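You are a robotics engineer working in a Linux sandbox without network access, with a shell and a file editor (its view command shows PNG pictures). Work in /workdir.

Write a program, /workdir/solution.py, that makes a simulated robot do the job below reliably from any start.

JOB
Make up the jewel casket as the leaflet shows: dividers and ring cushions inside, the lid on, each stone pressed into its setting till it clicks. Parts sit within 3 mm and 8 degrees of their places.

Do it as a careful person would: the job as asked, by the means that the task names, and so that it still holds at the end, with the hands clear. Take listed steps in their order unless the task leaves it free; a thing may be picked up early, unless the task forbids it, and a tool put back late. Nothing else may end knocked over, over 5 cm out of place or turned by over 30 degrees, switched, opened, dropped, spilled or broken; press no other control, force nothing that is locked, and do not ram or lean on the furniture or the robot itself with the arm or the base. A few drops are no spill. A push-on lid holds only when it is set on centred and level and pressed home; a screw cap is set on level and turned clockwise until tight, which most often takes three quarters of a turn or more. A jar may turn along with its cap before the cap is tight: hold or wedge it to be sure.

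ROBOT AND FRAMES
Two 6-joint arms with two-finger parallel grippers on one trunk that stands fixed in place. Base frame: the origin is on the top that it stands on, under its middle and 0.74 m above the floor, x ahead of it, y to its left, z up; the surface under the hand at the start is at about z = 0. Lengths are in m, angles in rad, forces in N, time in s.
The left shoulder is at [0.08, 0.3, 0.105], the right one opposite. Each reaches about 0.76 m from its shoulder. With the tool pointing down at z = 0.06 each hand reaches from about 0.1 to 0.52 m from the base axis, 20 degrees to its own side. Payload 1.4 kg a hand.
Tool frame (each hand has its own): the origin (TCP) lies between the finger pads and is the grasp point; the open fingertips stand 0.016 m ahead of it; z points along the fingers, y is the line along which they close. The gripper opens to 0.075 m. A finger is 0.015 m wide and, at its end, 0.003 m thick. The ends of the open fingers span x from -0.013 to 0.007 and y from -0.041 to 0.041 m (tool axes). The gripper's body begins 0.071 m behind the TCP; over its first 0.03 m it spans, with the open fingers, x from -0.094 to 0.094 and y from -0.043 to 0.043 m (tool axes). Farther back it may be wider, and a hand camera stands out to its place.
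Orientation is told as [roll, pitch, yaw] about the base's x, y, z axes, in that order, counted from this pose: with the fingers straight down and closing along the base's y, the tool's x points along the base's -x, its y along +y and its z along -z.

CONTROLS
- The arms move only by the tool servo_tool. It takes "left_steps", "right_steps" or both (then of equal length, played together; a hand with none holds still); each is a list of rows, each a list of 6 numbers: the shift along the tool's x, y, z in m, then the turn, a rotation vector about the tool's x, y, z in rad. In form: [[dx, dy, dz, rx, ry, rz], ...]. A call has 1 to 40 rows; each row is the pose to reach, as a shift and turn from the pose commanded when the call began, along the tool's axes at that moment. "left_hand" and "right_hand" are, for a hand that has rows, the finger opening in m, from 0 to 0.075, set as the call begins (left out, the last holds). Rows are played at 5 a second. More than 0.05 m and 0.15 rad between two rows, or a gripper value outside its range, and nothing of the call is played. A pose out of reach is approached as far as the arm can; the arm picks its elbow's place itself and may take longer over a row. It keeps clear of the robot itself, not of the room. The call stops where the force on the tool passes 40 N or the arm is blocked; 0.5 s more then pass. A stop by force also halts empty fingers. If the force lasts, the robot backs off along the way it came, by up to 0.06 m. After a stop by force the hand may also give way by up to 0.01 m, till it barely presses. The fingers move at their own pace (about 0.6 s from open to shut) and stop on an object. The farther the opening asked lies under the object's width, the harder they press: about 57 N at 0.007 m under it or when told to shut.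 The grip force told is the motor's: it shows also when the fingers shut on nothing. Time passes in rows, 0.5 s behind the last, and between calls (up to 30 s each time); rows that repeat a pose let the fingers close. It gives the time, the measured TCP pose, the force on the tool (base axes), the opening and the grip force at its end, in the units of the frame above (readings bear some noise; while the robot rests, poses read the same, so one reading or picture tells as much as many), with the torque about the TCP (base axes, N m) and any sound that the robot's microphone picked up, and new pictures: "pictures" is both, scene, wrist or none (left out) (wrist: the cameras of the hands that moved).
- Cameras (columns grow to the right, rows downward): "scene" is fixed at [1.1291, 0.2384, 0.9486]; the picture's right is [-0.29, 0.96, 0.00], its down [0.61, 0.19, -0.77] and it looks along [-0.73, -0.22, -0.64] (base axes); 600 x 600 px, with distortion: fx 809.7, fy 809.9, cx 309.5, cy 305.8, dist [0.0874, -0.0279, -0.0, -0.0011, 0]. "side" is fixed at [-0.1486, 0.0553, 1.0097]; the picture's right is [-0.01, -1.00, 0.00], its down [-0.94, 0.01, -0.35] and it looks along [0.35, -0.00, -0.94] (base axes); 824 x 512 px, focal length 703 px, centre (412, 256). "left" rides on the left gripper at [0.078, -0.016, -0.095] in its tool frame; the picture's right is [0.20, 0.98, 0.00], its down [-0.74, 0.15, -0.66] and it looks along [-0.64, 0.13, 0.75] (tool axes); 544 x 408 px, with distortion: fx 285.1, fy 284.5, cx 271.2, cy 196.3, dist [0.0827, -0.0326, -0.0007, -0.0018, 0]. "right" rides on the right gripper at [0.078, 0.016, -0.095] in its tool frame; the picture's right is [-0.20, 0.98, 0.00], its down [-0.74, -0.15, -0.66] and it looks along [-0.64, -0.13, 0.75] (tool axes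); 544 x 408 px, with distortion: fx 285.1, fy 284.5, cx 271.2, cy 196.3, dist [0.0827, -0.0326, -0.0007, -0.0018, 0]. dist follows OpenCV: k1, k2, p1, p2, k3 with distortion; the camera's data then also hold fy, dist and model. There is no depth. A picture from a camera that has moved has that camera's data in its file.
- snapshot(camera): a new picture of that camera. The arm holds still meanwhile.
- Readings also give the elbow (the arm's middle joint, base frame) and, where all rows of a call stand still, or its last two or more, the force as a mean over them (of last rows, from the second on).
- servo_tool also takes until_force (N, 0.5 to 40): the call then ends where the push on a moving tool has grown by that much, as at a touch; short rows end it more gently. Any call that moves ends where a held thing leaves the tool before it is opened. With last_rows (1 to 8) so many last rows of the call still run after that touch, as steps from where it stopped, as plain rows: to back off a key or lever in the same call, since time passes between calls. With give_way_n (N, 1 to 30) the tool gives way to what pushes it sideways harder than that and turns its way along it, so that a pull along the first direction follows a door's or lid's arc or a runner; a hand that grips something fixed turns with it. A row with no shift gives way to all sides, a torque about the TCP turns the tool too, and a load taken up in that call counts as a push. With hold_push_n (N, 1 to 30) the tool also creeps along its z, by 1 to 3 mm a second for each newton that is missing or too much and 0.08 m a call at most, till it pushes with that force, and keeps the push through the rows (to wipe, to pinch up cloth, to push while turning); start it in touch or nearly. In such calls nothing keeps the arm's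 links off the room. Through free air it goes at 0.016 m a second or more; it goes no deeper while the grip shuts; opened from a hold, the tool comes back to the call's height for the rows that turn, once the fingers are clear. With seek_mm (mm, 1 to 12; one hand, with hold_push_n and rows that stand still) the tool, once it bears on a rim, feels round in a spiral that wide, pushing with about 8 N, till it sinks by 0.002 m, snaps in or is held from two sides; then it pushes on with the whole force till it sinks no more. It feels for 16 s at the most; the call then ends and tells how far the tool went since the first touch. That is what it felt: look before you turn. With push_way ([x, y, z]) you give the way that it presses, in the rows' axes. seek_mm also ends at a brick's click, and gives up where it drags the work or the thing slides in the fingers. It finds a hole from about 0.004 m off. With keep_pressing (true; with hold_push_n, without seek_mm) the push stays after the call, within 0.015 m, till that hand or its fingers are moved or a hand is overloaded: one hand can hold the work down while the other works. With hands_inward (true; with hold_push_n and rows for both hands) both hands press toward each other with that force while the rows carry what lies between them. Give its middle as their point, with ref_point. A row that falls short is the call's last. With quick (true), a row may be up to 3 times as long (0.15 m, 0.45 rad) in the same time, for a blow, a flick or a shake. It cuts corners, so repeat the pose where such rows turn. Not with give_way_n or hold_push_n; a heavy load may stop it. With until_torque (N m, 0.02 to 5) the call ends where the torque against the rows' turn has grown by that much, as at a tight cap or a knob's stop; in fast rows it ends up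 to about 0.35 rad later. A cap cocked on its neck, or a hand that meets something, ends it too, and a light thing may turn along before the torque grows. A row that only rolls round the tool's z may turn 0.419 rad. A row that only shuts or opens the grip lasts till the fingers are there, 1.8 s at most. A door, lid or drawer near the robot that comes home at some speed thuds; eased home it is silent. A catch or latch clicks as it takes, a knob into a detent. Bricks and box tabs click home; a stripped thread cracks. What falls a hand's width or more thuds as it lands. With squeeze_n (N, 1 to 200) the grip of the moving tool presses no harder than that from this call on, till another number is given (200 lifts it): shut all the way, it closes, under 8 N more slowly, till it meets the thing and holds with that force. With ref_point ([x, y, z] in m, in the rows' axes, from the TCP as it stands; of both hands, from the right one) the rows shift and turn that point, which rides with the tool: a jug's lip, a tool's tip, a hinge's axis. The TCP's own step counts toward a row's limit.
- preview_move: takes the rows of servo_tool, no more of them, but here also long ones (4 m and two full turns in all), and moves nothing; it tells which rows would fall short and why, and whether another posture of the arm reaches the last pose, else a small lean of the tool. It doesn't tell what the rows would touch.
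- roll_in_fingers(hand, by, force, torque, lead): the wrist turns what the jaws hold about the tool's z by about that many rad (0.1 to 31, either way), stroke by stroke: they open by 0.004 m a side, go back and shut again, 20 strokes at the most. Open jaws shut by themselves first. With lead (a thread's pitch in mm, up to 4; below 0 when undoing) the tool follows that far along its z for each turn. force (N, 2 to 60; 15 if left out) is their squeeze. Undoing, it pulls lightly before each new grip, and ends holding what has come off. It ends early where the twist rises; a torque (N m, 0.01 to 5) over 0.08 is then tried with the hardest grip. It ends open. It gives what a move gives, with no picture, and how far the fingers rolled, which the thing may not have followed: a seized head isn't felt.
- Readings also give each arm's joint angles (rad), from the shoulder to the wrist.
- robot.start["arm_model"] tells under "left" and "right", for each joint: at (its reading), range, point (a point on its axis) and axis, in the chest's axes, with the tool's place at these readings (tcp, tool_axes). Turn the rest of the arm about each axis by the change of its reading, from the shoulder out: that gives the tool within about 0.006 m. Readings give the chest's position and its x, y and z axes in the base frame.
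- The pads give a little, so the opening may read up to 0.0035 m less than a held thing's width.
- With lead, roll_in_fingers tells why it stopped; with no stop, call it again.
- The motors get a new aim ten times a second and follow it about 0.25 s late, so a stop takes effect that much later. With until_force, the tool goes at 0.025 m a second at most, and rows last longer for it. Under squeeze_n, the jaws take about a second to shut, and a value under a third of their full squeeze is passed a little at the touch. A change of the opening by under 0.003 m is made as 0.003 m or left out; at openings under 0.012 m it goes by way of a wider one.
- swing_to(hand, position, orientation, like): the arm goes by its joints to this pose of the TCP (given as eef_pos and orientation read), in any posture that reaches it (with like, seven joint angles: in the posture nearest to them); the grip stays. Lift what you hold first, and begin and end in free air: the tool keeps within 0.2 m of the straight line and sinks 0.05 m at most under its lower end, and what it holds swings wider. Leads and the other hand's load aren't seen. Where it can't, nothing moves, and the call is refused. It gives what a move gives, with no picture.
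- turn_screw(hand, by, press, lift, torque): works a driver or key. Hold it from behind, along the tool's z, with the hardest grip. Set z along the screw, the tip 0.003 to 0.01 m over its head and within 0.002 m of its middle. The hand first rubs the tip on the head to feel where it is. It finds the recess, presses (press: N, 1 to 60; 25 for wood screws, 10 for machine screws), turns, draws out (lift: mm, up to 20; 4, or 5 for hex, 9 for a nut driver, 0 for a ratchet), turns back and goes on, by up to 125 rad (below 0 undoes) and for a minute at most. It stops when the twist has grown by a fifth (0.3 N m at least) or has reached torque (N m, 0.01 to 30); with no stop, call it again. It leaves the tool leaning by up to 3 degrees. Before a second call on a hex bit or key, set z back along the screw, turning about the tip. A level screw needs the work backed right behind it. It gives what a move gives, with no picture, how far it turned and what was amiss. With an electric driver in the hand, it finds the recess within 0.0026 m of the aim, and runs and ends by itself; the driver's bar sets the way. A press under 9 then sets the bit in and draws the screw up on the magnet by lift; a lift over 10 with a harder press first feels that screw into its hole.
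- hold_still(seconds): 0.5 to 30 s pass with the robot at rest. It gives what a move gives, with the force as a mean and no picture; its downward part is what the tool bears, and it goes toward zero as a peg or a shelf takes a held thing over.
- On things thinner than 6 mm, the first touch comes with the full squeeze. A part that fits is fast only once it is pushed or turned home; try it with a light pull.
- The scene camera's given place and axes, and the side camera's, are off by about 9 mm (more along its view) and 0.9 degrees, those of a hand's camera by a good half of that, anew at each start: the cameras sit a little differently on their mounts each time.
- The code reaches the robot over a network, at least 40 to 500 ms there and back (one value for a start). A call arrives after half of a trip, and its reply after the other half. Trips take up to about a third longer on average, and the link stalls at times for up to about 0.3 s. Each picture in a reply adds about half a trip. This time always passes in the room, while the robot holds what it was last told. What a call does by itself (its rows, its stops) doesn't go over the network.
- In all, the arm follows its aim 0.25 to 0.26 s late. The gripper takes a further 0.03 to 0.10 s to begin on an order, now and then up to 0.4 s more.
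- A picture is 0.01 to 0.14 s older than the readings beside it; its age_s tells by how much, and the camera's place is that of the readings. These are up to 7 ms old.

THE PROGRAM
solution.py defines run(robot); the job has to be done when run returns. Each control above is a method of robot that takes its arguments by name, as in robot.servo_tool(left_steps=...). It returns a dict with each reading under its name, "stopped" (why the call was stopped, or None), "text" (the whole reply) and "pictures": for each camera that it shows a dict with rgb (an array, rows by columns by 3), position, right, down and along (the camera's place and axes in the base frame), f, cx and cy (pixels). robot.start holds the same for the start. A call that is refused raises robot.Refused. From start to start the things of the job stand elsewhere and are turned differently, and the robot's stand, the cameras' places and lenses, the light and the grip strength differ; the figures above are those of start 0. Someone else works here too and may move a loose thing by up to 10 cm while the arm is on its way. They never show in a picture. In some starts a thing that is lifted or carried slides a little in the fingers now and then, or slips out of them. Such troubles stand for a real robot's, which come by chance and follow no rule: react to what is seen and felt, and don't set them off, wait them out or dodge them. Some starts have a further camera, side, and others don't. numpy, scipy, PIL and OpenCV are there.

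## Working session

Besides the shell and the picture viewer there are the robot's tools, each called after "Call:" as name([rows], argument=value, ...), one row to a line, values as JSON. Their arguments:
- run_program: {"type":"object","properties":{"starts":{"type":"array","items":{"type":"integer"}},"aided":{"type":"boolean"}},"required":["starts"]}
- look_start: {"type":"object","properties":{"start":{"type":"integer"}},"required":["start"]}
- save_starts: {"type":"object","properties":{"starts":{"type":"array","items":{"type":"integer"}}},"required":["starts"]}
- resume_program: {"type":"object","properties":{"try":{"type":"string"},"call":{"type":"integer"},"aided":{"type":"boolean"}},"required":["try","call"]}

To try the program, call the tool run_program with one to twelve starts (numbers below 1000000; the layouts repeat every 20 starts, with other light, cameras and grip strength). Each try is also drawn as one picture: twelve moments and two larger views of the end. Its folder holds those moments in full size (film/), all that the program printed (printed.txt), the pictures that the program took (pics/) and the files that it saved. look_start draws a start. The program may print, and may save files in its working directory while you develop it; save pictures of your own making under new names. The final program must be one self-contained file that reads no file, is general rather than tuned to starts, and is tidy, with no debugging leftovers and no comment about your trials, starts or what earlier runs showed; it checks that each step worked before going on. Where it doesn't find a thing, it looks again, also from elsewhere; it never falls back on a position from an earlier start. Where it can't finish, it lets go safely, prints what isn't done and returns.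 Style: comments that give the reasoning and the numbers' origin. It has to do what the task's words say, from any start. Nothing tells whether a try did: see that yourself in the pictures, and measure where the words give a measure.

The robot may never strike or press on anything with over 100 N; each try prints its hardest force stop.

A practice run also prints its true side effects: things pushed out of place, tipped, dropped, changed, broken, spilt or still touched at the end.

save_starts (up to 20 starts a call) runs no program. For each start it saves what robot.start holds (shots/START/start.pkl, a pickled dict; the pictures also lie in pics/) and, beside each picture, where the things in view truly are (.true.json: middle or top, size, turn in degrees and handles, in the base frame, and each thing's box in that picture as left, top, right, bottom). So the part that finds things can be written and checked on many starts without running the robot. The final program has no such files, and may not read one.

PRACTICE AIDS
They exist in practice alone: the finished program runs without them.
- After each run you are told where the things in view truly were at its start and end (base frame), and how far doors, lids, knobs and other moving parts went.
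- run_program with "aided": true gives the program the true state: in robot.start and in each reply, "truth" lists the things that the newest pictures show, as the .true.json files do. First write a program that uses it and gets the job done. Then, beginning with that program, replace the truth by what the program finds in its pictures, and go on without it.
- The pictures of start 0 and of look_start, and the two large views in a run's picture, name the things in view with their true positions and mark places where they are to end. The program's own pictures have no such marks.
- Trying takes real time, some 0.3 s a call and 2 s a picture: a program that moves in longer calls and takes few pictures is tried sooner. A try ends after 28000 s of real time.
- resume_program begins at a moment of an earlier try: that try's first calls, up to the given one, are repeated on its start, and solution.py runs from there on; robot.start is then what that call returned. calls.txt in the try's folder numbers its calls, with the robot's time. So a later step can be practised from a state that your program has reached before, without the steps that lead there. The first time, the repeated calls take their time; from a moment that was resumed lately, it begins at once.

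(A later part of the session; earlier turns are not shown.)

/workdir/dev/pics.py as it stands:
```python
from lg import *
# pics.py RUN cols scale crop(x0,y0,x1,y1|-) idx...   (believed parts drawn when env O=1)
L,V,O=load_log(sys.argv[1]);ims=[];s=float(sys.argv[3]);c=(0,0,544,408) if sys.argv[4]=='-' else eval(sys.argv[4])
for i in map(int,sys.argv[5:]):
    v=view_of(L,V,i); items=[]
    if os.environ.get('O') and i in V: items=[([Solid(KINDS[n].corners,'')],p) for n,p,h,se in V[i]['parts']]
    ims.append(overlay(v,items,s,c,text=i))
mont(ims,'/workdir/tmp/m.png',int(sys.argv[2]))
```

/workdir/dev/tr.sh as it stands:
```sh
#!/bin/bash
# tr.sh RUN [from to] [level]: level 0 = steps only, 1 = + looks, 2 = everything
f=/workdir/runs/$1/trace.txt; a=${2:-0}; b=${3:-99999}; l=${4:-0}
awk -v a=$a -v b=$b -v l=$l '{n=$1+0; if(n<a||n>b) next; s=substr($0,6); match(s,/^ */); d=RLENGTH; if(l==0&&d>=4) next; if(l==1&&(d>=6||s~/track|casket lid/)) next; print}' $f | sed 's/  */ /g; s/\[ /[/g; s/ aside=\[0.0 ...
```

```bash
cd /workdir && grep -n "cushion" runs/053_start260/trace.txt | head -60 | cut -c1-220
```

```text
22:  37     new kind=cushion at=[ 53.9 337.4   9.8]
23:  37     new kind=cushion at=[109.3 265.2  21.8]
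278: 294 take kind=cushion at=[109.3 265.2  21.8]
282: 299     locate kind=cushion planes=[35] cost=8 margin=32 tilt=0
287: 304     locate kind=cushion planes=[35, 36] cost=18 margin=32 tilt=0
351: 374 ** cushion: its top is 9 mm off
353: 379 take kind=cushion at=[-20.7   0.1  26.2]
363: 397     locate kind=cushion planes=[11] cost=25 margin=4 tilt=43
368: 403     locate kind=cushion planes=[31, 13] cost=217 margin=20 tilt=39
375: 416     locate kind=cushion planes=[22] cost=56 margin=17 tilt=50
386: 433 ** cushion: no sure grip was found
393: 452 take kind=cushion at=[ 54.1 337.5   9.8]
396: 456     locate kind=cushion planes=[34] cost=11 margin=32 tilt=0
400: 461     locate kind=cushion planes=[34, 36] cost=30 margin=32 tilt=0
468: 534 ** cushion: fitted
475: 550 take kind=cushion at=[-21.3   0.2  32.0]
482: 559     locate kind=cushion planes=[14] cost=41 margin=20 tilt=36
486: 565     lost kind=cushion at=[-20.9 -31.3  30.1]
487: 565 ** cushion: it is no longer where it was
512: 637     new kind=cushion at=[-15.5 -12.6  25.7]
513: 637 take kind=cushion at=[-15.5 -12.6  25.7]
517: 643     new kind=cushion at=[-19.5  19.5  26.4]
518: 643     locate kind=cushion planes=[11] cost=24 margin=4 tilt=54
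543: 687     locate kind=cushion planes=[18] cost=153 margin=5 tilt=51
544: 687     locate kind=cushion planes=[18] cost=153 margin=5 tilt=51
545: 687 ** cushion: no sure grip was found
546: 690 take kind=cushion at=[-19.5  19.5  26.4]
553: 701     locate kind=cushion planes=[27] cost=49 margin=35 tilt=34
566: 728     locate kind=cushion planes=[19] cost=36 margin=6 tilt=22
574: 740 ** cushion: no sure grip was found
581: 759 take kind=cushion at=[ -5.9 -46.0  34.0]
585: 763     locate kind=cushion planes=[15] cost=112 margin=22 tilt=49
586: 763     locate kind=cushion planes=[15] cost=112 margin=22 tilt=49
590: 769     lost kind=cushion at=[ -5.9 -46.0  34.0]
591: 769 ** cushion: it is no longer where it was
598: 789 take kind=cushion at=[-24.0  -4.1  28.7]
617: 828     locate kind=cushion planes=[10] cost=25 margin=3 tilt=57
626: 838     locate kind=cushion planes=[23, 20] cost=340 margin=2 tilt=83
627: 838     locate kind=cushion planes=[12] cost=60 margin=1 tilt=48
631: 843 ** cushion: no sure grip was found
638: 861 take kind=cushion at=[-21.0  -1.7  31.0]
641: 867     locate kind=cushion planes=[16] cost=38 margin=18 tilt=40
645: 873     locate kind=cushion planes=[10, 12] cost=157 margin=11 tilt=106
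646: 873     locate kind=cushion planes=[19] cost=232 margin=0 tilt=120
650: 879     locate kind=cushion planes=[25] cost=69 margin=18 tilt=28
657: 889     locate kind=cushion planes=[10] cost=16 margin=3 tilt=0
662: 896     locate kind=cushion planes=[9] cost=7 margin=11 tilt=0
679: 916 ** cushion: the fingers closed on something wider
686: 936 take kind=cushion at=[-15.0  -3.5  26.6]
690: 942     locate kind=cushion planes=[9] cost=24 margin=0 tilt=42
695: 948     locate kind=cushion planes=[16, 10] cost=125 margin=19 tilt=36
699: 953     locate kind=cushion planes=[26] cost=69 margin=30 tilt=9
704: 960     locate kind=cushion planes=[10] cost=19 margin=2 tilt=0
707: 966     new kind=cushion at=[-27.9   7.4  21.8]
708: 966     locate kind=cushion planes=[16] cost=146 margin=10 tilt=0
717: 988 ** cushion: no sure grip was found
718: 991 take kind=cushion at=[-22.5  -0.5  21.8]
725:1004     locate kind=cushion planes=[9] cost=64 margin=16 tilt=55
726:1004     locate kind=cushion planes=[9] cost=64 margin=16 tilt=55
742:1042     locate kind=cushion planes=[12] cost=51 margin=3 tilt=37
```

```bash
cd /workdir && bash dev/tr.sh 053_start260 320 440 1; O=1 python3 dev/pics.py 053_start260 3 1 - 379 384 391 397 403 416 2>&1 | tail -3
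```

```text
 320 hold est[-19.0 -0.9 87.5] y90 t0 true[-18 -1 87] y90 t1 slid=None gap=33.9
 323 hold est[-22.8 1.8 68.1] y90 t0 true[-22 2 68] y90 t0 slid=None gap=33.9
 323 ** off [3.0 4.0 11.0]
 333 in l d[0.3 -0.5 -0.1] r[0.2 -0.1 -0.1] at[-18 4 66]
 335 dropped l d[0.5 -0.8 -0.3] r[0.0 -0.2 0.0] at[-17 3 66] gap=43.7
 348 touch l d[0.3 -0.8 14.4] r[0.1 0.0 -0.1] at[-19 -1 65] across=1.0 excess=14.4
 368 touch l d[0.3 -0.6 9.1] r[-0.2 -0.2 -0.0] at[-19 0 60] across=1.0 excess=9.1
 374 ** cushion: its top is 9 mm off
 379 take kind=cushion at=[-20.7 0.1 26.2]
 379 pick l d[0.8 -2.2 41.4] r[0.1 0.2 0.1] at[-20 -2 113] est[-20.7 0.1 26.2] y90 t0 true[-20 1 33] y90 t33 score=3.42 lean=0 gap=55.0
 383 pick r d[-27.2 -401.3 98.3] r[-0.6 -2.7 -34.6] at[-50 -403 170] est[-22.7 -1.9 26.2] y90 t0 true[-20 1 32] y90 t24 score=3.08 lean=0 gap=55.0
 390 pick l d[-26.6 397.8 86.4] r[0.3 -2.5 33.9] at[-50 401 158] est[-23.7 2.8 26.2] y90 t0 true[-20 1 32] y90 t24 score=2.33 lean=0 gap=55.0
 397 locate kind=cushion planes=[11] cost=25 margin=4 tilt=43
 397 pick r d[-19.4 -418.1 83.7] r[11.3 20.4 -30.2] at[-46 -407 159] est[-19.6 9.9 31.5] y178 t43 true[-20 1 32] y90 t24 score=-0.3 lean=18 gap=43.50000000000001
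 403 mount side=right share=0.55 at=[89.1 15.7 -103.8]
 403 locate kind=cushion planes=[31, 13] cost=217 margin=20 tilt=39
 403 pick r d[1.4 -0.4 1.0] r[0.1 -0.4 0.2] at[-25 11 76] est[-19.6 9.9 31.5] y178 t43 true[-20 1 32] y90 t24 score=-0.29 lean=18 gap=43.50000000000001
 409 pick l d[-25.9 385.0 86.3] r[-2.6 23.4 36.9] at[-52 396 162] est[-19.6 9.9 31.5] y178 t43 true[-20 1 32] y90 t24 score=-0.37 lean=18 gap=43.50000000000001
 416 locate kind=cushion planes=[22] cost=56 margin=17 tilt=50
 416 pick l d[-2.8 33.4 -6.0] r[-34.8 13.2 91.4] at[-20 11 72] est[-7.7 -18.9 32.0] y102 t50 true[-20 1 32] y90 t24 score=-1.19 lean=48 gap=55.0
 421 mount side=left share=0.57 at=[81.5 -18.6 -93.2]
 421 pick l d[-0.5 -2.3 0.1] r[0.2 -0.2 -0.5] at[-17 -25 78] est[-7.7 -18.9 32.0] y102 t50 true[-20 1 32] y90 t24 score=-1.13 lean=48 gap=55.0
 427 pick l d[-4.3 -6.7 19.5] r[23.6 -29.0 84.7] at[-7 -19 94] est[-7.7 -18.9 32.0] y102 t50 true[-20 1 32] y90 t24 score=-1.2 lean=41 gap=52.00000000000001
 433 ** cushion: no sure grip was found
    (h,p),=L[i][2]['pictures'].items(); p=dict(p,rgb=rgb(p)); d=V.get(i)
    ^^^^^^
ValueError: not enough values to unpack (expected 1, got 0)
```

```bash
cd /workdir && O=1 python3 dev/pics.py 053_start260 3 1 - 383 390 397 403 409 416 2>&1 | tail -3
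```

```text
(no output)
```

View /workdir/tmp/m.png

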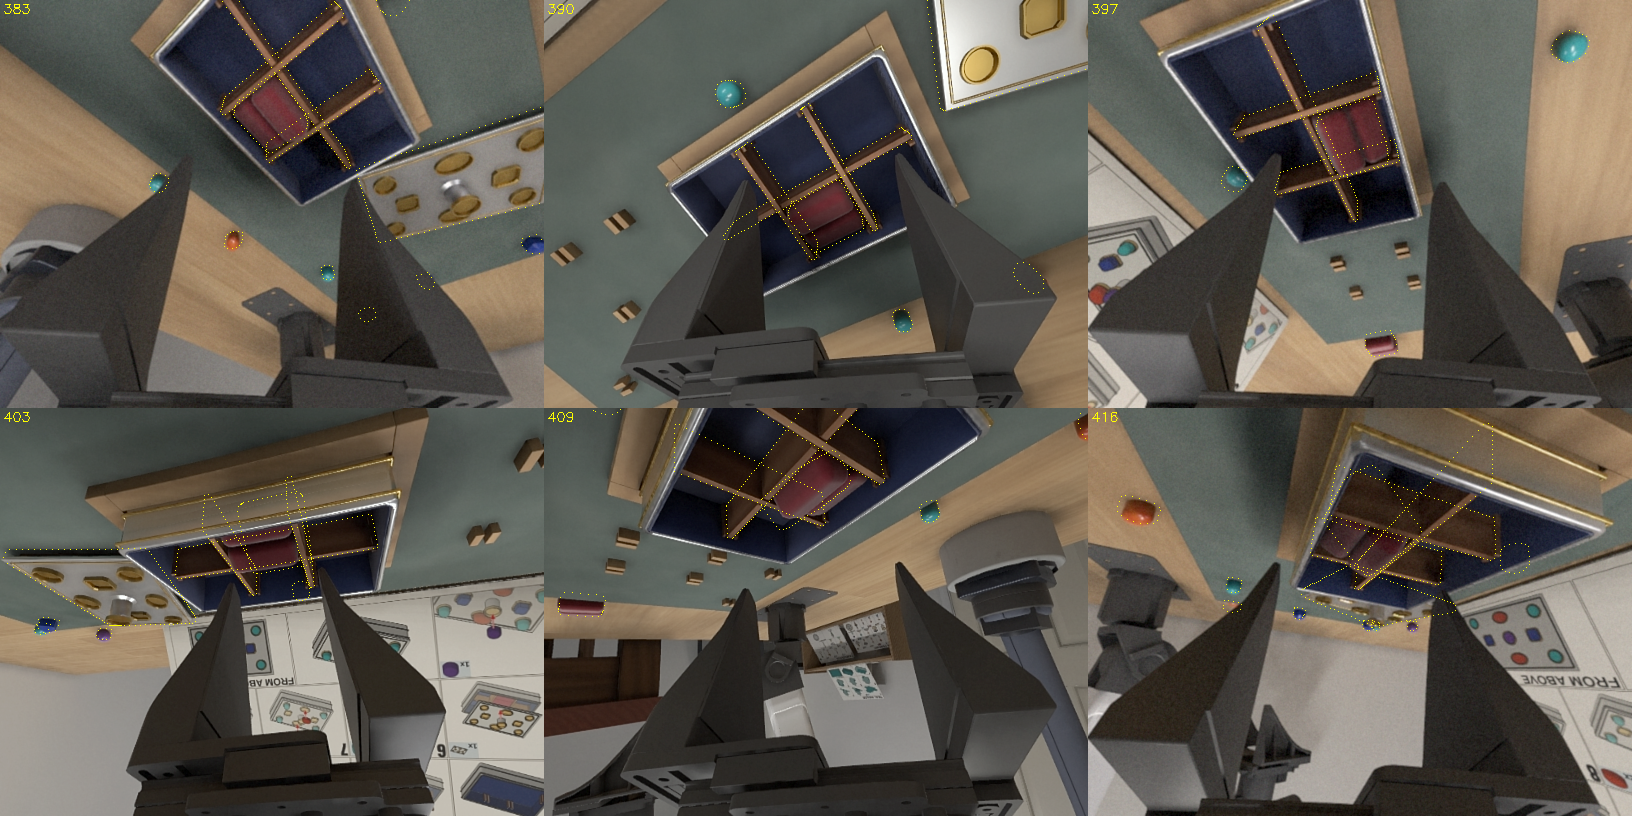

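```bash
cd /workdir && cat runs/053_start267/printed.txt | head -12; bash dev/tr.sh 053_start267 300 400 2 | grep -v "track\|casket" | head -70
```

```text
317 off [ 0.0  0.0 -4.0]
369 cushion: its top is -5 mm off
413 cushion: the fingers closed on something wider
461 cushion: no sure grip was found
629 cushion: it does not go in between the dividers
701 cushion: it does not go in between the dividers
833 cushion: it does not go in between the dividers
939 cushion: no sure grip was found
1002 cushion: no sure grip was found
1067 cushion: no sure grip was found
1131 cushion: no sure grip was found
1202 cushion: no sure grip was found
 301 lower r d[-0.3 -1.5 4.3] r[-0.3 0.4 0.3] F[0.2 1.7 0.1] sunk=6.9
 302 lower r d[-0.2 0.1 3.7] r[0.1 0.2 -0.1] F[-0.1 0.9 0.8] sunk=0.6
 303 lower r d[0.1 0.2 1.4] r[0.3 0.1 -0.0] F[0.2 -1.7 0.8] sunk=2.3
 304 lower r d[0.3 0.4 0.3] r[0.0 0.1 0.0] F[0.0 -0.3 -0.5] sunk=1.1
 306 gap want=0.0 before=34.0 now=34.0
 306 closed r d[0.9 0.9 -0.2] r[0.1 -0.1 0.1] at[-148 293 30] gap=34.0 width=39.0
 308 hold est[-138.6 289.8 17.9] y-108 t37 true[-139 290 18] y72 t36 slid=None gap=34.0
 309 put r d[-127.1 291.2 -8.6] r[-6.8 -36.6 -17.6] at[-147 291 46] seat=0
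 314 hold est[-20.8 -0.7 88.1] y-90 t0 true[-21 -1 89] y90 t1 slid=None gap=34.0
 317 hold est[-20.7 0.2 70.5] y-90 t0 true[-21 0 71] y90 t2 slid=None gap=34.0
 317 ** off [0.0 0.0 -4.0]
 318 lower r d[0.1 0.4 32.4] r[0.1 0.0 0.0] F[0.6 0.0 0.5] sunk=2.2
 319 lower r d[-0.5 0.0 29.7] r[0.1 0.1 -0.0] F[0.9 -0.7 0.7] sunk=2.7
 320 lower r d[-0.3 0.1 27.5] r[0.1 0.0 -0.0] F[0.3 0.0 0.6] sunk=2.2
 321 lower r d[0.6 0.7 25.8] r[0.2 -0.2 0.0] F[2.0 0.3 0.6] sunk=1.8
 322 lower r d[-0.3 -0.9 22.4] r[-0.4 0.0 -0.2] F[-1.4 -1.2 -1.1] sunk=3.4
 323 lower r d[0.1 0.0 20.3] r[0.0 -0.1 -0.1] F[0.1 0.5 1.3] sunk=2.1
 324 lower r d[0.6 0.2 17.8] r[0.0 -0.1 -0.1] F[-0.2 -0.2 0.1] sunk=2.5
 325 lower r d[0.1 -0.1 15.8] r[-0.1 0.2 0.1] F[1.2 0.8 -0.2] sunk=1.9
 326 lower r d[-0.7 -0.2 12.0] r[-0.1 0.1 0.0] F[1.1 0.4 0.7] sunk=3.8
 327 lower r d[0.3 0.2 10.4] r[-0.1 -0.0 0.1] F[0.2 0.9 -0.7] sunk=1.6
 328 lower r d[-0.5 -0.1 8.1] r[-0.1 -0.0 0.1] F[0.7 0.2 0.3] sunk=2.3
 329 lower r d[0.3 0.6 5.7] r[0.3 0.1 0.2] F[-0.9 0.6 1.0] sunk=2.4
 330 lower r d[-0.3 0.6 2.1] r[0.1 -0.2 -0.1] F[3.8 0.7 1.1] sunk=3.6
 331 lower r d[-0.0 0.3 2.0] r[0.1 0.1 -0.1] F[0.5 0.9 1.1] sunk=0.2
 332 lower r d[-0.0 0.4 2.0] r[0.1 0.1 -0.1] F[-1.4 -0.7 1.7] sunk=0.0
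 333 lower r d[0.1 0.2 1.8] r[0.1 -0.0 0.1] F[1.3 -0.5 3.3] sunk=0.2
 334 lower r d[0.0 0.2 1.6] r[0.1 -0.0 0.1] F[0.8 -0.2 4.6] sunk=0.2
 335 lower r d[0.0 0.2 1.7] r[0.1 -0.0 0.1] F[1.6 0.0 4.7] sunk=-0.1 aside=[1.2 0.0 0.0]
 336 lower r d[0.3 -0.0 1.8] r[0.1 -0.0 0.1] F[-1.2 0.9 3.1] sunk=-0.2 aside=[1.2 0.0 0.0]
 337 lower r d[0.4 0.3 1.7] r[0.1 0.1 0.1] F[-1.2 0.4 3.6] sunk=-0.1 aside=[1.2 0.0 0.0]
 338 lower r d[0.2 0.2 1.8] r[0.1 0.0 -0.2] F[0.6 1.0 4.0] sunk=-0.1 aside=[-1.2 0.0 0.0]
 339 lower r d[-0.2 0.4 1.9] r[0.1 -0.3 -0.1] F[-1.6 -0.2 2.6] sunk=-0.3 aside=[-1.2 0.0 0.0]
 340 lower r d[0.0 0.3 1.9] r[0.2 -0.1 -0.1] F[-1.3 -0.6 3.7] sunk=-0.3 aside=[-1.2 0.0 0.0]
 341 lower r d[0.1 0.5 1.9] r[0.2 -0.1 -0.0] F[-0.6 -0.9 4.4] sunk=-0.3 aside=[0.0 1.2 0.0]
 342 lower r d[-0.0 0.6 1.8] r[-0.0 -0.0 0.1] F[-0.7 -0.6 4.1] sunk=-0.1 aside=[0.0 1.2 0.0]
 343 lower r d[-0.0 0.7 1.8] r[-0.0 -0.0 0.1] F[-0.4 0.1 3.7] sunk=-0.1 aside=[0.0 1.2 0.0]
 344 lower r d[0.0 0.4 2.0] r[0.1 0.0 -0.1] F[0.4 -0.3 4.0] sunk=-0.4 aside=[-0.0 -1.2 0.0]
 345 lower r d[0.3 0.0 2.0] r[-0.0 0.1 -0.0] F[-0.5 0.4 3.3] sunk=-0.4 aside=[-0.0 -1.2 0.0]
 346 lower r d[-0.0 0.1 1.9] r[0.1 -0.2 0.0] F[2.0 1.5 4.9] sunk=-0.3 aside=[-0.0 -1.2 0.0]
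 347 lower r d[-0.3 0.0 1.8] r[0.1 -0.2 0.0] F[-2.5 -0.6 2.8] sunk=-0.2 aside=[0.8 0.8 0.0]
 348 lower r d[0.4 -0.6 1.7] r[0.2 0.1 -0.1] F[-2.4 0.6 3.5] sunk=-0.1 aside=[0.8 0.8 0.0]
 349 lower r d[0.1 -0.7 -2.2] r[-0.3 1.0 -0.1] F[-0.5 0.5 -0.3] sunk=3.9 aside=[0.8 0.8 0.0]
 349 in r d[0.1 -0.7 -2.2] r[-0.3 1.0 -0.1] at[-20 -1 49]
 351 gap want=44.0 before=34.8 now=34.8
 351 dropped r d[0.2 -0.5 -1.9] r[-0.3 0.8 0.1] at[-20 0 49] gap=34.8
 353 gap want=31.0 before=34.0 now=34.0
 358 mount side=right share=0.36 at=[81.0 15.5 -100.7]
 360 lower r d[-1.2 0.1 13.8] r[0.0 0.1 0.0] F[-2.2 -1.1 -0.4] sunk=3.4
 361 lower r d[-0.2 0.8 11.4] r[0.2 0.2 0.0] F[0.1 -0.7 0.3] sunk=2.3
 362 lower r d[0.3 0.8 9.3] r[0.2 0.0 0.1] F[2.9 1.4 0.2] sunk=2.1
 363 lower r d[0.1 0.1 7.2] r[-0.1 -0.2 0.0] F[3.5 1.3 1.5] sunk=2.1
 364 lower r d[-0.0 -0.3 5.0] r[-0.0 -0.2 -0.1] F[-0.4 0.0 0.1] sunk=2.2
 365 lower r d[-0.1 -0.0 3.0] r[-0.0 -0.2 0.0] F[1.8 -0.2 -0.6] sunk=2.1
 366 lower r d[-0.5 -0.1 0.9] r[0.0 0.3 -0.0] F[0.9 1.2 0.2] sunk=2.1
 367 lower r d[-0.1 0.1 -0.5] r[-0.1 0.3 0.1] F[2.1 0.5 0.1] sunk=1.3
 367 touch r d[-0.1 0.1 -5.5] r[-0.1 0.3 0.1] at[-20 0 45] across=1.0 excess=-5.5
 369 ** cushion: its top is -5 mm off
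 372 take kind=cushion at=[-20.5 0.0 25.9]
 372 pick r d[0.7 0.3 43.7] r[-0.0 0.6 0.2] at[-20 0 115] est[-20.5 0.0 25.9] y-90 t0 true[-19 0 66] y90 t2 score=3.4 lean=0 gap=55.0
 376 pick r d[2.3 -2.0 15.9] r[0.5 0.3 140.4] at[-21 0 88] est[-23.8 1.9 25.9] y-90 t0 true[-22 -1 26] y93 t0 score=3.04 lean=0 gap=55.0
 381 locate kind=cushion planes=[11] cost=18 margin=9 tilt=0
 381 pick r d[-4.0 -8.4 16.5] r[23.1 -28.8 78.7] at[-23 2 88] est[-19.0 10.0 25.8] y-1 t0 true[-22 -1 26] y93 t0 score=-0.32 lean=0 gap=43.50000000000001
 386 mount side=right share=0.38 at=[81.0 15.5 -100.7]
 386 pick r d[1.7 -0.3 2.2] r[0.1 -0.1 -0.6] at[-17 10 74] est[-19.0 10.0 25.8] y-1 t0 true[-22 -1 26] y93 t0 score=-0.21 lean=0 gap=43.50000000000001
 391 locate kind=cushion planes=[10, 17] cost=63 margin=13 tilt=39
 391 pick r d[0.8 28.0 12.8] r[-54.5 0.2 -85.1] at[-19 11 88] est[-23.2 -7.6 33.6] y-90 t39 true[-22 -1 26] y93 t0 score=0.19 lean=12 gap=46.5
 396 mount side=right share=0.37 at=[81.0 15.5 -100.7]
 396 locate kind=cushion planes=[12, 18, 11] cost=162 margin=2 tilt=180
 396 locate kind=cushion planes=[11] cost=23 margin=1 tilt=12
```

```bash
cd /workdir && cat runs/053_start262/printed.txt | head -14; bash dev/tr.sh 053_start262 300 800 0 | grep -v "track\|casket" | cut -c1-170 | head -70
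```

```text
339 off [-1.0 -5.0 11.0]
381 cushion: its top is 16 mm off
444 cushion: no sure grip was found
603 cushion: it does not go in between the dividers
677 cushion: it does not go in between the dividers
807 cushion: it does not go in between the dividers
883 cushion: it does not go in between the dividers
1012 cushion: it does not go in between the dividers
1085 cushion: it does not go in between the dividers
1215 cushion: it does not go in between the dividers
1291 cushion: it does not go in between the dividers
1421 cushion: it does not go in between the dividers
1498 cushion: it does not go in between the dividers
1625 cushion: it does not go in between the dividers
 305 touch l d[-0.0 0.2 -0.7] r[0.1 0.1 -0.0] at[11 -21 52] across=0.87 excess=-0.7
 307 ** short divider: fitted
 307 take kind=cushion at=[-47.3 321.1 9.8]
 307 pick l d[57.1 -342.0 25.6] r[0.1 0.1 -29.9] at[10 -21 81] est[-47.3 321.1 9.8] y0 t0 true[-49 323 18] y162 t40 score=3.55 lean=0 gap=55.0
 313 pick l d[0.5 -10.0 10.8] r[-3.3 -96.5 -126.3] at[-46 322 70] est[-49.3 321.8 17.5] y164 t40 true[-49 323 18] y163 t40 score=3.83 lean=0 gap=55.0
 319 pick l d[-1.7 0.7 1.1] r[0.1 -2.2 2.0] at[-48 333 61] est[-49.0 323.0 17.7] y163 t40 true[-49 323 18] y163 t40 score=3.94 lean=0 gap=55.0
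 328 closed l d[0.5 0.3 -0.1] r[-0.2 -0.0 0.2] at[-45 333 30] gap=34.3 width=39.0
 330 hold est[-48.6 322.7 17.7] y163 t40 true[-49 323 18] y163 t40 slid=None gap=34.3
 331 put l d[-25.9 332.7 -8.2] r[-24.8 34.9 69.6] at[-46 332 47] seat=0
 336 hold est[-20.5 -1.1 88.1] y90 t0 true[-22 -1 89] y90 t1 slid=None gap=34.3
 339 hold est[-19.8 -0.4 69.9] y90 t0 true[-21 0 71] y90 t0 slid=None gap=34.3
 339 ** off [-1.0 -5.0 11.0]
 346 in l d[-0.6 0.3 0.2] r[0.1 0.1 -0.0] at[-22 -5 66]
 348 dropped l d[-0.4 0.3 0.2] r[0.1 0.1 -0.0] at[-22 -5 66] gap=44.2
 361 touch l d[0.8 0.1 16.7] r[0.2 -0.1 0.1] at[-19 0 67] across=1.0 excess=16.7
 375 touch l d[0.0 0.2 15.8] r[0.2 0.2 -0.0] at[-20 0 66] across=1.0 excess=15.8
 381 ** cushion: its top is 16 mm off
 384 take kind=cushion at=[-20.8 0.2 26.3]
 384 pick l d[-1.3 1.0 42.7] r[-0.1 0.4 0.0] at[-22 1 115] est[-20.8 0.2 26.3] y90 t0 true[-22 -1 35] y96 t41 score=3.41 lean=0 gap=55.0
 388 pick r d[-64.8 -403.0 87.3] r[0.1 -0.6 -33.6] at[-86 -403 159] est[-20.8 0.2 26.3] y90 t0 true[-23 -2 35] y93 t41 score=3.34 lean=0 gap=55.0
 396 pick l d[-53.6 394.6 90.7] r[-0.4 -0.2 33.9] at[-74 395 163] est[-20.8 0.2 26.3] y90 t0 true[-23 -2 35] y93 t41 score=3.33 lean=0 gap=55.0
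 403 pick r d[-71.1 -401.4 88.3] r[-0.3 -0.3 -34.1] at[-92 -401 160] est[-20.8 0.2 26.3] y90 t0 true[-23 -2 35] y93 t41 score=3.35 lean=0 gap=55.0
 409 pick l d[-52.8 393.3 88.7] r[-0.0 -0.2 33.6] at[-73 393 161] est[-20.8 0.2 26.3] y90 t0 true[-23 -2 35] y93 t41 score=3.22 lean=0 gap=55.0
 416 pick r d[-70.1 -401.5 90.6] r[0.4 -0.2 -33.7] at[-91 -401 163] est[-20.8 0.2 26.3] y90 t0 true[-23 -2 35] y93 t41 score=3.34 lean=0 gap=55.0
 423 pick l d[-55.0 394.2 87.2] r[-0.1 -0.2 33.5] at[-74 396 159] est[-18.8 1.7 26.3] y90 t0 true[-23 -2 35] y93 t41 score=3.14 lean=0 gap=55.0
 431 pick r d[-69.8 -403.7 89.7] r[-0.2 0.2 -33.7] at[-89 -402 162] est[-18.8 1.7 26.3] y90 t0 true[-23 -2 35] y93 t41 score=3.15 lean=0 gap=55.0
 438 pick l d[-53.2 395.1 89.3] r[-0.0 -0.3 33.9] at[-75 397 161] est[-22.0 1.6 26.3] y90 t0 true[-23 -2 35] y93 t41 score=3.04 lean=0 gap=55.0
 444 ** cushion: no sure grip was found
 463 take kind=cushion at=[138.7 315.6 9.8]
 463 pick l d[-340.3 -398.9 104.8] r[-4.7 2.9 80.4] at[-202 -83 160] est[138.7 315.6 9.8] y0 t0 true[135 312 18] y87 t36 score=3.1 lean=0 gap=55.0
 468 pick l d[0.2 4.2 8.6] r[28.6 -40.3 77.2] at[138 315 71] est[134.3 311.7 17.2] y88 t35 true[135 312 18] y87 t36 score=2.7 lean=24 gap=55.0
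 473 pick l d[-0.7 0.3 -1.2] r[2.6 3.7 -0.0] at[136 311 61] est[134.7 311.3 17.2] y88 t36 true[135 312 18] y87 t36 score=0.39 lean=30 gap=55.0
 483 closed l d[0.1 -0.4 -1.5] r[-0.1 0.0 0.2] at[137 311 31] gap=34.3 width=39.0
 485 hold est[134.5 310.5 17.0] y88 t36 true[136 311 18] y88 t35 slid=None gap=34.3
 486 set down l d[103.0 30.1 14.7] r[1.0 36.0 -2.0] at[137 310 49] tilt=0 on_mat=True
 491 hold est[40.2 279.9 53.7] y90 t0 true[40 280 55] y90 t1 slid=None gap=34.3
 521 take kind=cushion at=[39.1 279.2 21.8]
 521 pick l d[-170.0 -177.8 92.1] r[0.0 0.4 13.9] at[-131 101 160] est[39.1 279.2 21.8] y90 t0 true[39 280 22] y90 t0 score=3.92 lean=0 gap=55.0
 525 pick l d[2.5 -0.2 16.2] r[-23.4 -28.8 -78.4] at[42 279 84] est[39.3 278.9 22.1] y91 t0 true[39 280 22] y90 t0 score=3.83 lean=0 gap=55.0
 530 pick l d[1.0 -0.3 2.0] r[0.3 0.0 0.6] at[40 279 70] est[38.7 279.2 22.0] y90 t0 true[39 280 22] y90 t0 score=3.95 lean=0 gap=55.0
 538 closed l d[0.2 -0.2 -0.1] r[0.0 -0.2 0.0] at[39 279 38] gap=34.3 width=39.0
 540 hold est[38.5 278.7 21.8] y90 t0 true[40 279 22] y90 t0 slid=None gap=34.3
 541 put l d[58.5 279.1 -1.0] r[0.1 0.5 0.2] at[38 279 54] seat=0
 546 hold est[-21.1 0.4 85.3] y90 t0 true[-20 0 84] y90 t2 slid=None gap=34.3
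 549 hold est[-21.1 -0.4 69.4] y90 t0 true[-21 0 68] y90 t2 slid=None gap=34.3
 603 ** cushion: it does not go in between the dividers
 605 put l d[-1.1 0.1 59.2] r[-0.4 0.8 -0.0] at[-22 0 114] seat=0
 609 hold est[-20.1 0.7 85.3] y90 t1 true[-19 1 84] y90 t1 slid=None gap=34.3
 612 hold est[-20.3 0.8 70.2] y90 t0 true[-20 1 69] y90 t1 slid=None gap=34.3
 677 ** cushion: it does not go in between the dividers
 679 set down l d[-61.5 -280.2 74.1] r[0.6 0.2 59.7] at[-21 0 112] tilt=0 on_mat=True
 683 hold est[42.5 279.2 55.0] y30 t0 true[43 279 54] y30 t1 slid=None gap=34.3
 716 take kind=cushion at=[39.9 280.9 21.8]
 716 pick l d[-168.1 -181.2 95.8] r[-0.3 0.5 73.6] at[-128 100 163] est[39.9 280.9 21.8] y30 t0 true[40 281 22] y30 t0 score=3.83 lean=0 gap=55.0
 720 pick l d[0.4 1.4 15.7] r[-12.9 -35.0 77.3] at[40 282 84] est[39.9 280.5 22.1] y30 t0 true[40 281 22] y30 t0 score=3.83 lean=0 gap=55.0
 725 pick l d[0.1 -1.0 2.0] r[0.1 -0.1 -0.2] at[40 280 70] est[40.0 280.6 22.0] y30 t0 true[40 281 22] y30 t0 score=3.95 lean=0 gap=55.0
 733 closed l d[-1.0 0.4 0.4] r[0.0 0.1 0.1] at[39 281 38] gap=34.3 width=39.0
 735 hold est[39.5 279.9 21.8] y31 t0 true[40 280 22] y31 t0 slid=None gap=34.3
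 736 put l d[59.8 280.2 -0.3] r[-0.3 0.3 -59.3] at[38 281 55] seat=0
 741 hold est[-21.4 0.7 85.7] y90 t0 true[-21 1 86] y90 t0 slid=None gap=34.3
 744 hold est[-22.2 0.7 67.8] y90 t1 true[-22 1 68] y90 t0 slid=None gap=34.3
```

```bash
cd /workdir && cat runs/053_start264/printed.txt | head -14; bash dev/tr.sh 053_start264 120 330 1 | cut -c1-190 | head -70; grep -n "left the tool" runs/053_start264/calls.txt | head
```

```text
226 short divider: it slipped out of the fingers
234 short divider: it is no longer where it was
246 short divider: it is no longer where it was
263 short divider: it is no longer where it was
277 short divider: it is no longer where it was
285 short divider: it is no longer where it was
302 short divider: it is no longer where it was
316 short divider: it is no longer where it was
368 short divider: no sure grip was found
435 short divider: no sure grip was found
463 short divider: it is no longer where it was
470 short divider: it is no longer where it was
470 Stopped, because the short divider could not be fitted. Not fitted: 1 x short divider, 2 x cushion.
calls 476 pics 75 cpu 83
 121 ** long divider: fitted
 121 take kind=short divider at=[9.9 135.0 23.2]
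 121 pick l d[-23.1 -124.2 16.0] r[-0.1 0.2 -150.1] at[-1 11 81] est[9.9 135.0 23.2] y180 t0 true[10 135 23] y0 t0 score=3.18 lean=0 gap=19.0
 126 pick l d[-12.4 1.2 0.8] r[-35.0 -21.1 -116.3] at[9 137 65] est[9.7 135.4 23.1] y-180 t0 true[10 135 23] y0 t0 score=3.18 lean=0 gap=19.0
 131 mount side=left share=0.92 at=[78.1 -20.4 -95.0]
 131 locate kind=short divider tilt=0.0 n=139 share=0.84 q=0.78
 131 pick l d[-0.1 -0.7 1.2] r[-0.1 -0.0 0.3] at[22 134 66] est[10.4 135.2 23.1] y-180 t0 true[10 135 23] y0 t0 score=3.3 lean=0 gap=19.0
 139 closed l d[0.2 -0.1 -0.4] r[-0.1 -0.0 -0.0] at[23 135 34] gap=2.0 width=3.0
 141 in hand n=44 share=0.85 q=0.71
 141 hold est[10.1 135.2 23.1] y-180 t0 true[10 135 23] y0 t0 slid=[-0.1 0.2 0.0 -0.0 -0.3 0.0] gap=2.0
 142 put l d[7.4 114.0 13.1] r[0.3 0.6 -0.2] at[20 136 51] seat=1
 147 in hand n=45 share=0.87 q=0.76
 147 hold est[1.3 21.4 83.5] y-179 t0 true[1 22 83] y1 t0 slid=[0.3 -0.2 -1.3 0.2 0.4 -0.0] gap=2.0
 150 in hand n=46 share=0.88 q=0.79
 150 hold est[-0.5 21.4 68.7] y-180 t0 true[-1 22 68] y0 t0 slid=[0.2 -0.1 -1.1 0.2 0.3 0.0] gap=2.0
 185 in l d[-0.1 0.1 -0.4] r[0.1 0.1 -0.1] at[12 22 38]
 203 touch l d[-0.2 0.0 -0.9] r[-0.0 -0.0 0.0] at[11 21 52] across=0.87 excess=-0.9
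 205 ** short divider: fitted
 205 take kind=short divider at=[9.7 190.5 23.0]
 205 pick l d[-11.4 -169.6 16.2] r[0.0 0.4 -60.4] at[10 21 81] est[9.7 190.5 23.0] y-180 t0 true[10 190 23] y0 t0 score=3.13 lean=0 gap=19.0
 210 mount side=left share=0.9 at=[78.1 -20.4 -95.0]
 210 wider share=0.49 wider=0.5
 210 pick l d[-11.6 1.2 1.4] r[-17.5 -31.0 -58.1] at[10 191 66] est[9.8 189.8 22.6] y180 t0 true[10 190 23] y0 t0 score=3.13 lean=0 gap=19.0
 215 mount side=left share=0.88 at=[78.1 -20.4 -95.0]
 215 locate kind=short divider tilt=0.0 n=139 share=0.84 q=0.79
 215 pick l d[-0.4 -0.0 1.6] r[-0.2 -0.1 0.1] at[22 190 66] est[10.3 190.1 22.8] y-180 t0 true[10 190 23] y0 t0 score=3.25 lean=0 gap=19.0
 222 closed l d[0.2 0.3 -0.5] r[0.1 -0.1 0.1] at[22 190 34] gap=2.0 width=3.0
 224 in hand n=44 share=0.85 q=0.72
 224 hold est[9.8 190.1 22.9] y-180 t0 true[10 190 23] y0 t0 slid=[0.0 0.3 -0.2 -0.0 -0.1 0.1] gap=2.0
 225 put l d[8.1 212.4 13.7] r[0.2 0.4 -0.1] at[20 191 52] seat=0
 226 !! stopped=stopped in row 4 (left hand): the held thing left the tool; the commanded pose is now the measured one heard=None
 226 ** short divider: it slipped out of the fingers
 230 take kind=short divider at=[9.1 190.2 23.0]
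 230 pick l d[0.5 -0.2 50.5] r[0.2 24.3 0.0] at[21 190 115] est[9.1 190.2 23.0] y-180 t0 true[10 190 23] y0 t0 score=2.78 lean=24 gap=19.0
 234 mount side=left share=0.9 at=[78.1 -20.4 -94.9]
 234 wider share=0.5 wider=0.5
 234 lost kind=short divider at=[9.1 190.2 23.0]
 234 glimpse kind=short divider at=[7.8 186.7 23.0]
 234 ** short divider: it is no longer where it was
 240 new kind=short divider at=[9.5 178.0 24.5]
 240 take kind=short divider at=[9.5 178.0 24.5]
 240 pick r d[-75.6 -571.8 92.0] r[-5.5 -21.2 145.8] at[-78 -397 158] est[9.5 178.0 24.5] y180 t16 true[10 174 18] y0 t114 score=3.22 lean=0 gap=19.0
 246 lost kind=short divider at=[9.5 178.0 24.5]
 246 ** short divider: it is no longer where it was
 248 short text=row 3 (row 3: the arm can't take that pose from this posture; short by 0.003 m and 0.0 rad)
 257 new kind=short divider at=[10.3 178.3 25.0]
 257 take kind=short divider at=[10.3 178.3 25.0]
 257 pick r d[-79.5 -578.2 94.0] r[-5.8 -19.8 144.4] at[-81 -403 160] est[10.3 178.3 25.0] y-180 t16 true[10 174 18] y0 t114 score=3.18 lean=0 gap=19.0
 263 lost kind=short divider at=[10.3 178.3 25.0]
 263 ** short divider: it is no longer where it was
 271 new kind=short divider at=[9.6 178.3 25.3]
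 271 take kind=short divider at=[9.6 178.3 25.3]
 271 pick r d[-104.6 -575.9 94.7] r[-14.1 11.3 -33.8] at[-83 -401 161] est[9.6 178.3 25.3] y-179 t16 true[10 174 18] y0 t114 score=3.18 lean=6 gap=19.0
 277 lost kind=short divider at=[9.6 178.3 25.3]
 277 new kind=short divider at=[10.3 169.3 20.8]
 277 ** short divider: it is no longer where it was
 280 take kind=short divider at=[10.3 169.3 20.8]
 280 pick r d[10.4 9.0 46.5] r[25.3 36.3 -55.7] at[9 178 109] est[10.3 169.3 20.8] y-179 t1 true[10 174 18] y0 t114 score=2.98 lean=6 gap=19.0
 285 lost kind=short divider at=[10.3 169.3 20.8]
 285 ** short divider: it is no longer where it was
 293 glimpse kind=short divider at=[9.2 173.4 23.0]
 296 new kind=short divider at=[9.1 178.9 26.4]
 296 take kind=short divider at=[9.1 178.9 26.4]
 296 pick r d[-102.0 -576.6 91.9] r[-12.8 13.7 -35.9] at[-82 -400 160] est[9.1 178.9 26.4] y-177 t16 true[10 174 18] y0 t114 score=3.18 lean=6 gap=19.0
 302 lost kind=short divider at=[9.1 178.9 26.4]
 302 new kind=short divider at=[10.4 170.6 20.3]
 302 ** short divider: it is no longer where it was
 305 take kind=short divider at=[10.4 170.6 20.3]
 305 pick l d[-107.1 225.1 100.3] r[-6.8 22.2 31.5] at[-85 396 162] est[10.4 170.6 20.3] y-178 t1 true[10 174 18] y0 t114 score=2.14 lean=24 gap=19.0
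 311 wider share=0.53 wider=0.53
```

```bash
cd /workdir && grep -l "slipped out" runs/*/printed.txt | while read f; do echo "$f: $(grep 'slipped out' $f | tr '\n' ';' | cut -c1-150)"; done; ls runs | wc -l
```

```text
runs/013_start1/printed.txt: 443 lid: it slipped out of the fingers;
runs/013_start2/printed.txt: 486 lid: it slipped out of the fingers;
runs/022_start55/printed.txt: 778 carnelian: it slipped out of the fingers;
runs/022_start57/printed.txt: 374 cushion: it slipped out of the fingers;
runs/023_start42/printed.txt: 682 turquoise: it slipped out of the fingers;
runs/023_start44/printed.txt: 956 lapis: it slipped out of the fingers;
runs/023_start47/printed.txt: 741 turquoise: it slipped out of the fingers;
runs/035_start208/printed.txt: lapis: it slipped out of the fingers;
runs/041_start228/printed.txt: 784 carnelian: it slipped out of the fingers;
runs/044_start243/printed.txt: turquoise: it slipped out of the fingers;
runs/044_start246/printed.txt: carnelian: it slipped out of the fingers;carnelian: it slipped out of the fingers;lapis: it slipped out of the fingers;
runs/053_start264/printed.txt: 226 short divider: it slipped out of the fingers;
160
```

```bash
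cd /workdir && O=1 python3 dev/pics.py 053_start264 3 1 - 224 234 240 246 277 285 2>&1 | tail -3; for r in 013_start1 013_start2 022_start55 022_start57 023_start42 023_start44 023_start47 041_start228; do echo == $r; grep -B7 "slipped out" runs/$r/trace.txt | grep -v "track\|casket" | sed 's/  */ /g' | cut -c1-150 | tail -5; done
```

```text
== 013_start1
 440 closed r d[ 0.6 0.1 -0.5] r[-0.0 0.0 -0.0] at[ 63 -175 43] gap=19.6 width=21.0
 442 in hand n=304 share=0.81 q=0.61
 442 hold est[ 62.0 -175.5 26.9] y90 t0 true[ 62 -175 27] y-90 t0 slid=[ 0.3 -0.1 -0.1 -0.2 -0.2 -0.1] gap=19.6
 443 !! stopped=stopped in row 4 (right hand): the held thing left the tool; the commanded pose is now the measured one heard=None
 443 ** lid: it slipped out of the fingers
== 013_start2
 484 in hand n=250 share=0.74 q=0.54
 484 hold est[ 61.8 -175.9 25.7] y90 t0 true[ 62 -175 27] y-90 t0 slid=[-1.3 -0.0 -0.6 -0.3 -0.3 -0.2] gap=19.8
 485 put r d[ 61.3 -175.1 -15.7] r[-0.0 0.8 0.3] at[ 61 -177 55] seat=0
 486 !! stopped=stopped in row 3 (right hand): the held thing left the tool; the commanded pose is now the measured one heard=None
 486 ** lid: it slipped out of the fingers
== 022_start55
 774 in hand planes=11 cost=13
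 774 hold est[ 43.1 -340.9 7.0] y160 t88 true[ 43 -342 7] y-28 t90 slid=[-1.0 -0.1 0.1 -0.2 -0.9 0.4] gap=20.5
 775 set down r d[ 34.7 -98.7 4.3] r[-24.4 56.9 60.9] at[ 46 -339 35] tilt=30 on_mat=True
 778 !! stopped=stopped in row 3 (right hand): the held thing left the tool; the commanded pose is now the measured one heard=None
 778 ** carnelian: it slipped out of the fingers
== 022_start57
 372 in hand planes=32 cost=95
 372 hold est[-90.7 318.3 18.8] y-131 t25 true[-91 319 19] y46 t25 slid=[-1.8 -0.1 2.3 0.9 4.3 5.8] gap=33.7
 373 put l d[-71.1 323.7 -4.3] r[-23.0 -10.6 -39.9] at[-92 324 51] seat=0
 374 !! stopped=stopped in row 4 (left hand): the held thing left the tool; the commanded pose is now the measured one heard=None
 374 ** cushion: it slipped out of the fingers
== 023_start42
 678 closed r d[ 0.3 -0.0 -0.4] r[ 0.3 -0.0 0.3] at[-163 -177 17] gap=12.5 width=14.0
 680 in hand planes=12 cost=17
 680 hold est[-167.8 -178.0 7.0] y-169 t90 true[-169 -178 7] y-80 t90 slid=[-1.1 0.0 0.9 -0.0 -0.4 0.0] gap=12.5
 681 set down r d[-180.3 108.5 5.5] r[-39.1 55.7 -43.8] at[-164 -177 35] tilt=24 on_mat=True
 682 ** turquoise: it slipped out of the fingers
== 023_start44
 949 set down r d[ 43.0 -120.9 15.3] r[ 49.2 87.9 -110.3] at[ 18 -265 44] tilt=9 on_mat=True
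 955 in hand planes=7 cost=28
 955 hold est[ -20.1 -141.5 52.3] y40 t9 true[ -20 -141 52] y40 t9 slid=[ 0.4 0.1 1.1 -0.1 4.0 0.1] gap=12.7
 956 !! stopped=stopped in row 3 (right hand): the held thing left the tool; the commanded pose is now the measured one heard=None
 956 ** lapis: it slipped out of the fingers
== 023_start47
 738 in hand planes=18 cost=14
 738 hold est[ -22.2 -218.2 19.1] y2 t0 true[ -23 -218 19] y7 t0 slid=[ 0.2 -0.0 0.2 -0.1 -1.2 -0.0] gap=12.3
 739 put r d[ 6.7 -268.8 -18.5] r[ -0.0 0.2 -88.1] at[ -22 -219 49] seat=3
 741 !! stopped=stopped in row 6 (right hand): the held thing left the tool; the commanded pose is now the measured one heard=thud
 741 ** turquoise: it slipped out of the fingers
== 041_start228
 782 in hand planes=19 cost=17
 782 hold est[ -4.3 -200.0 19.1] y100 t0 true[ -4 -200 19] y98 t0 slid=[-0.3 -0.1 0.5 -0.0 0.1 0.7] gap=12.6
 783 put r d[ 24.5 -198.6 -18.4] r[ -1.0 -0.2 -169.9] at[ -6 -199 50] seat=1
 784 !! stopped=stopped in row 1 (right hand): the held thing left the tool; the commanded pose is now the measured one heard=None
 784 ** carnelian: it slipped out of the fingers
```

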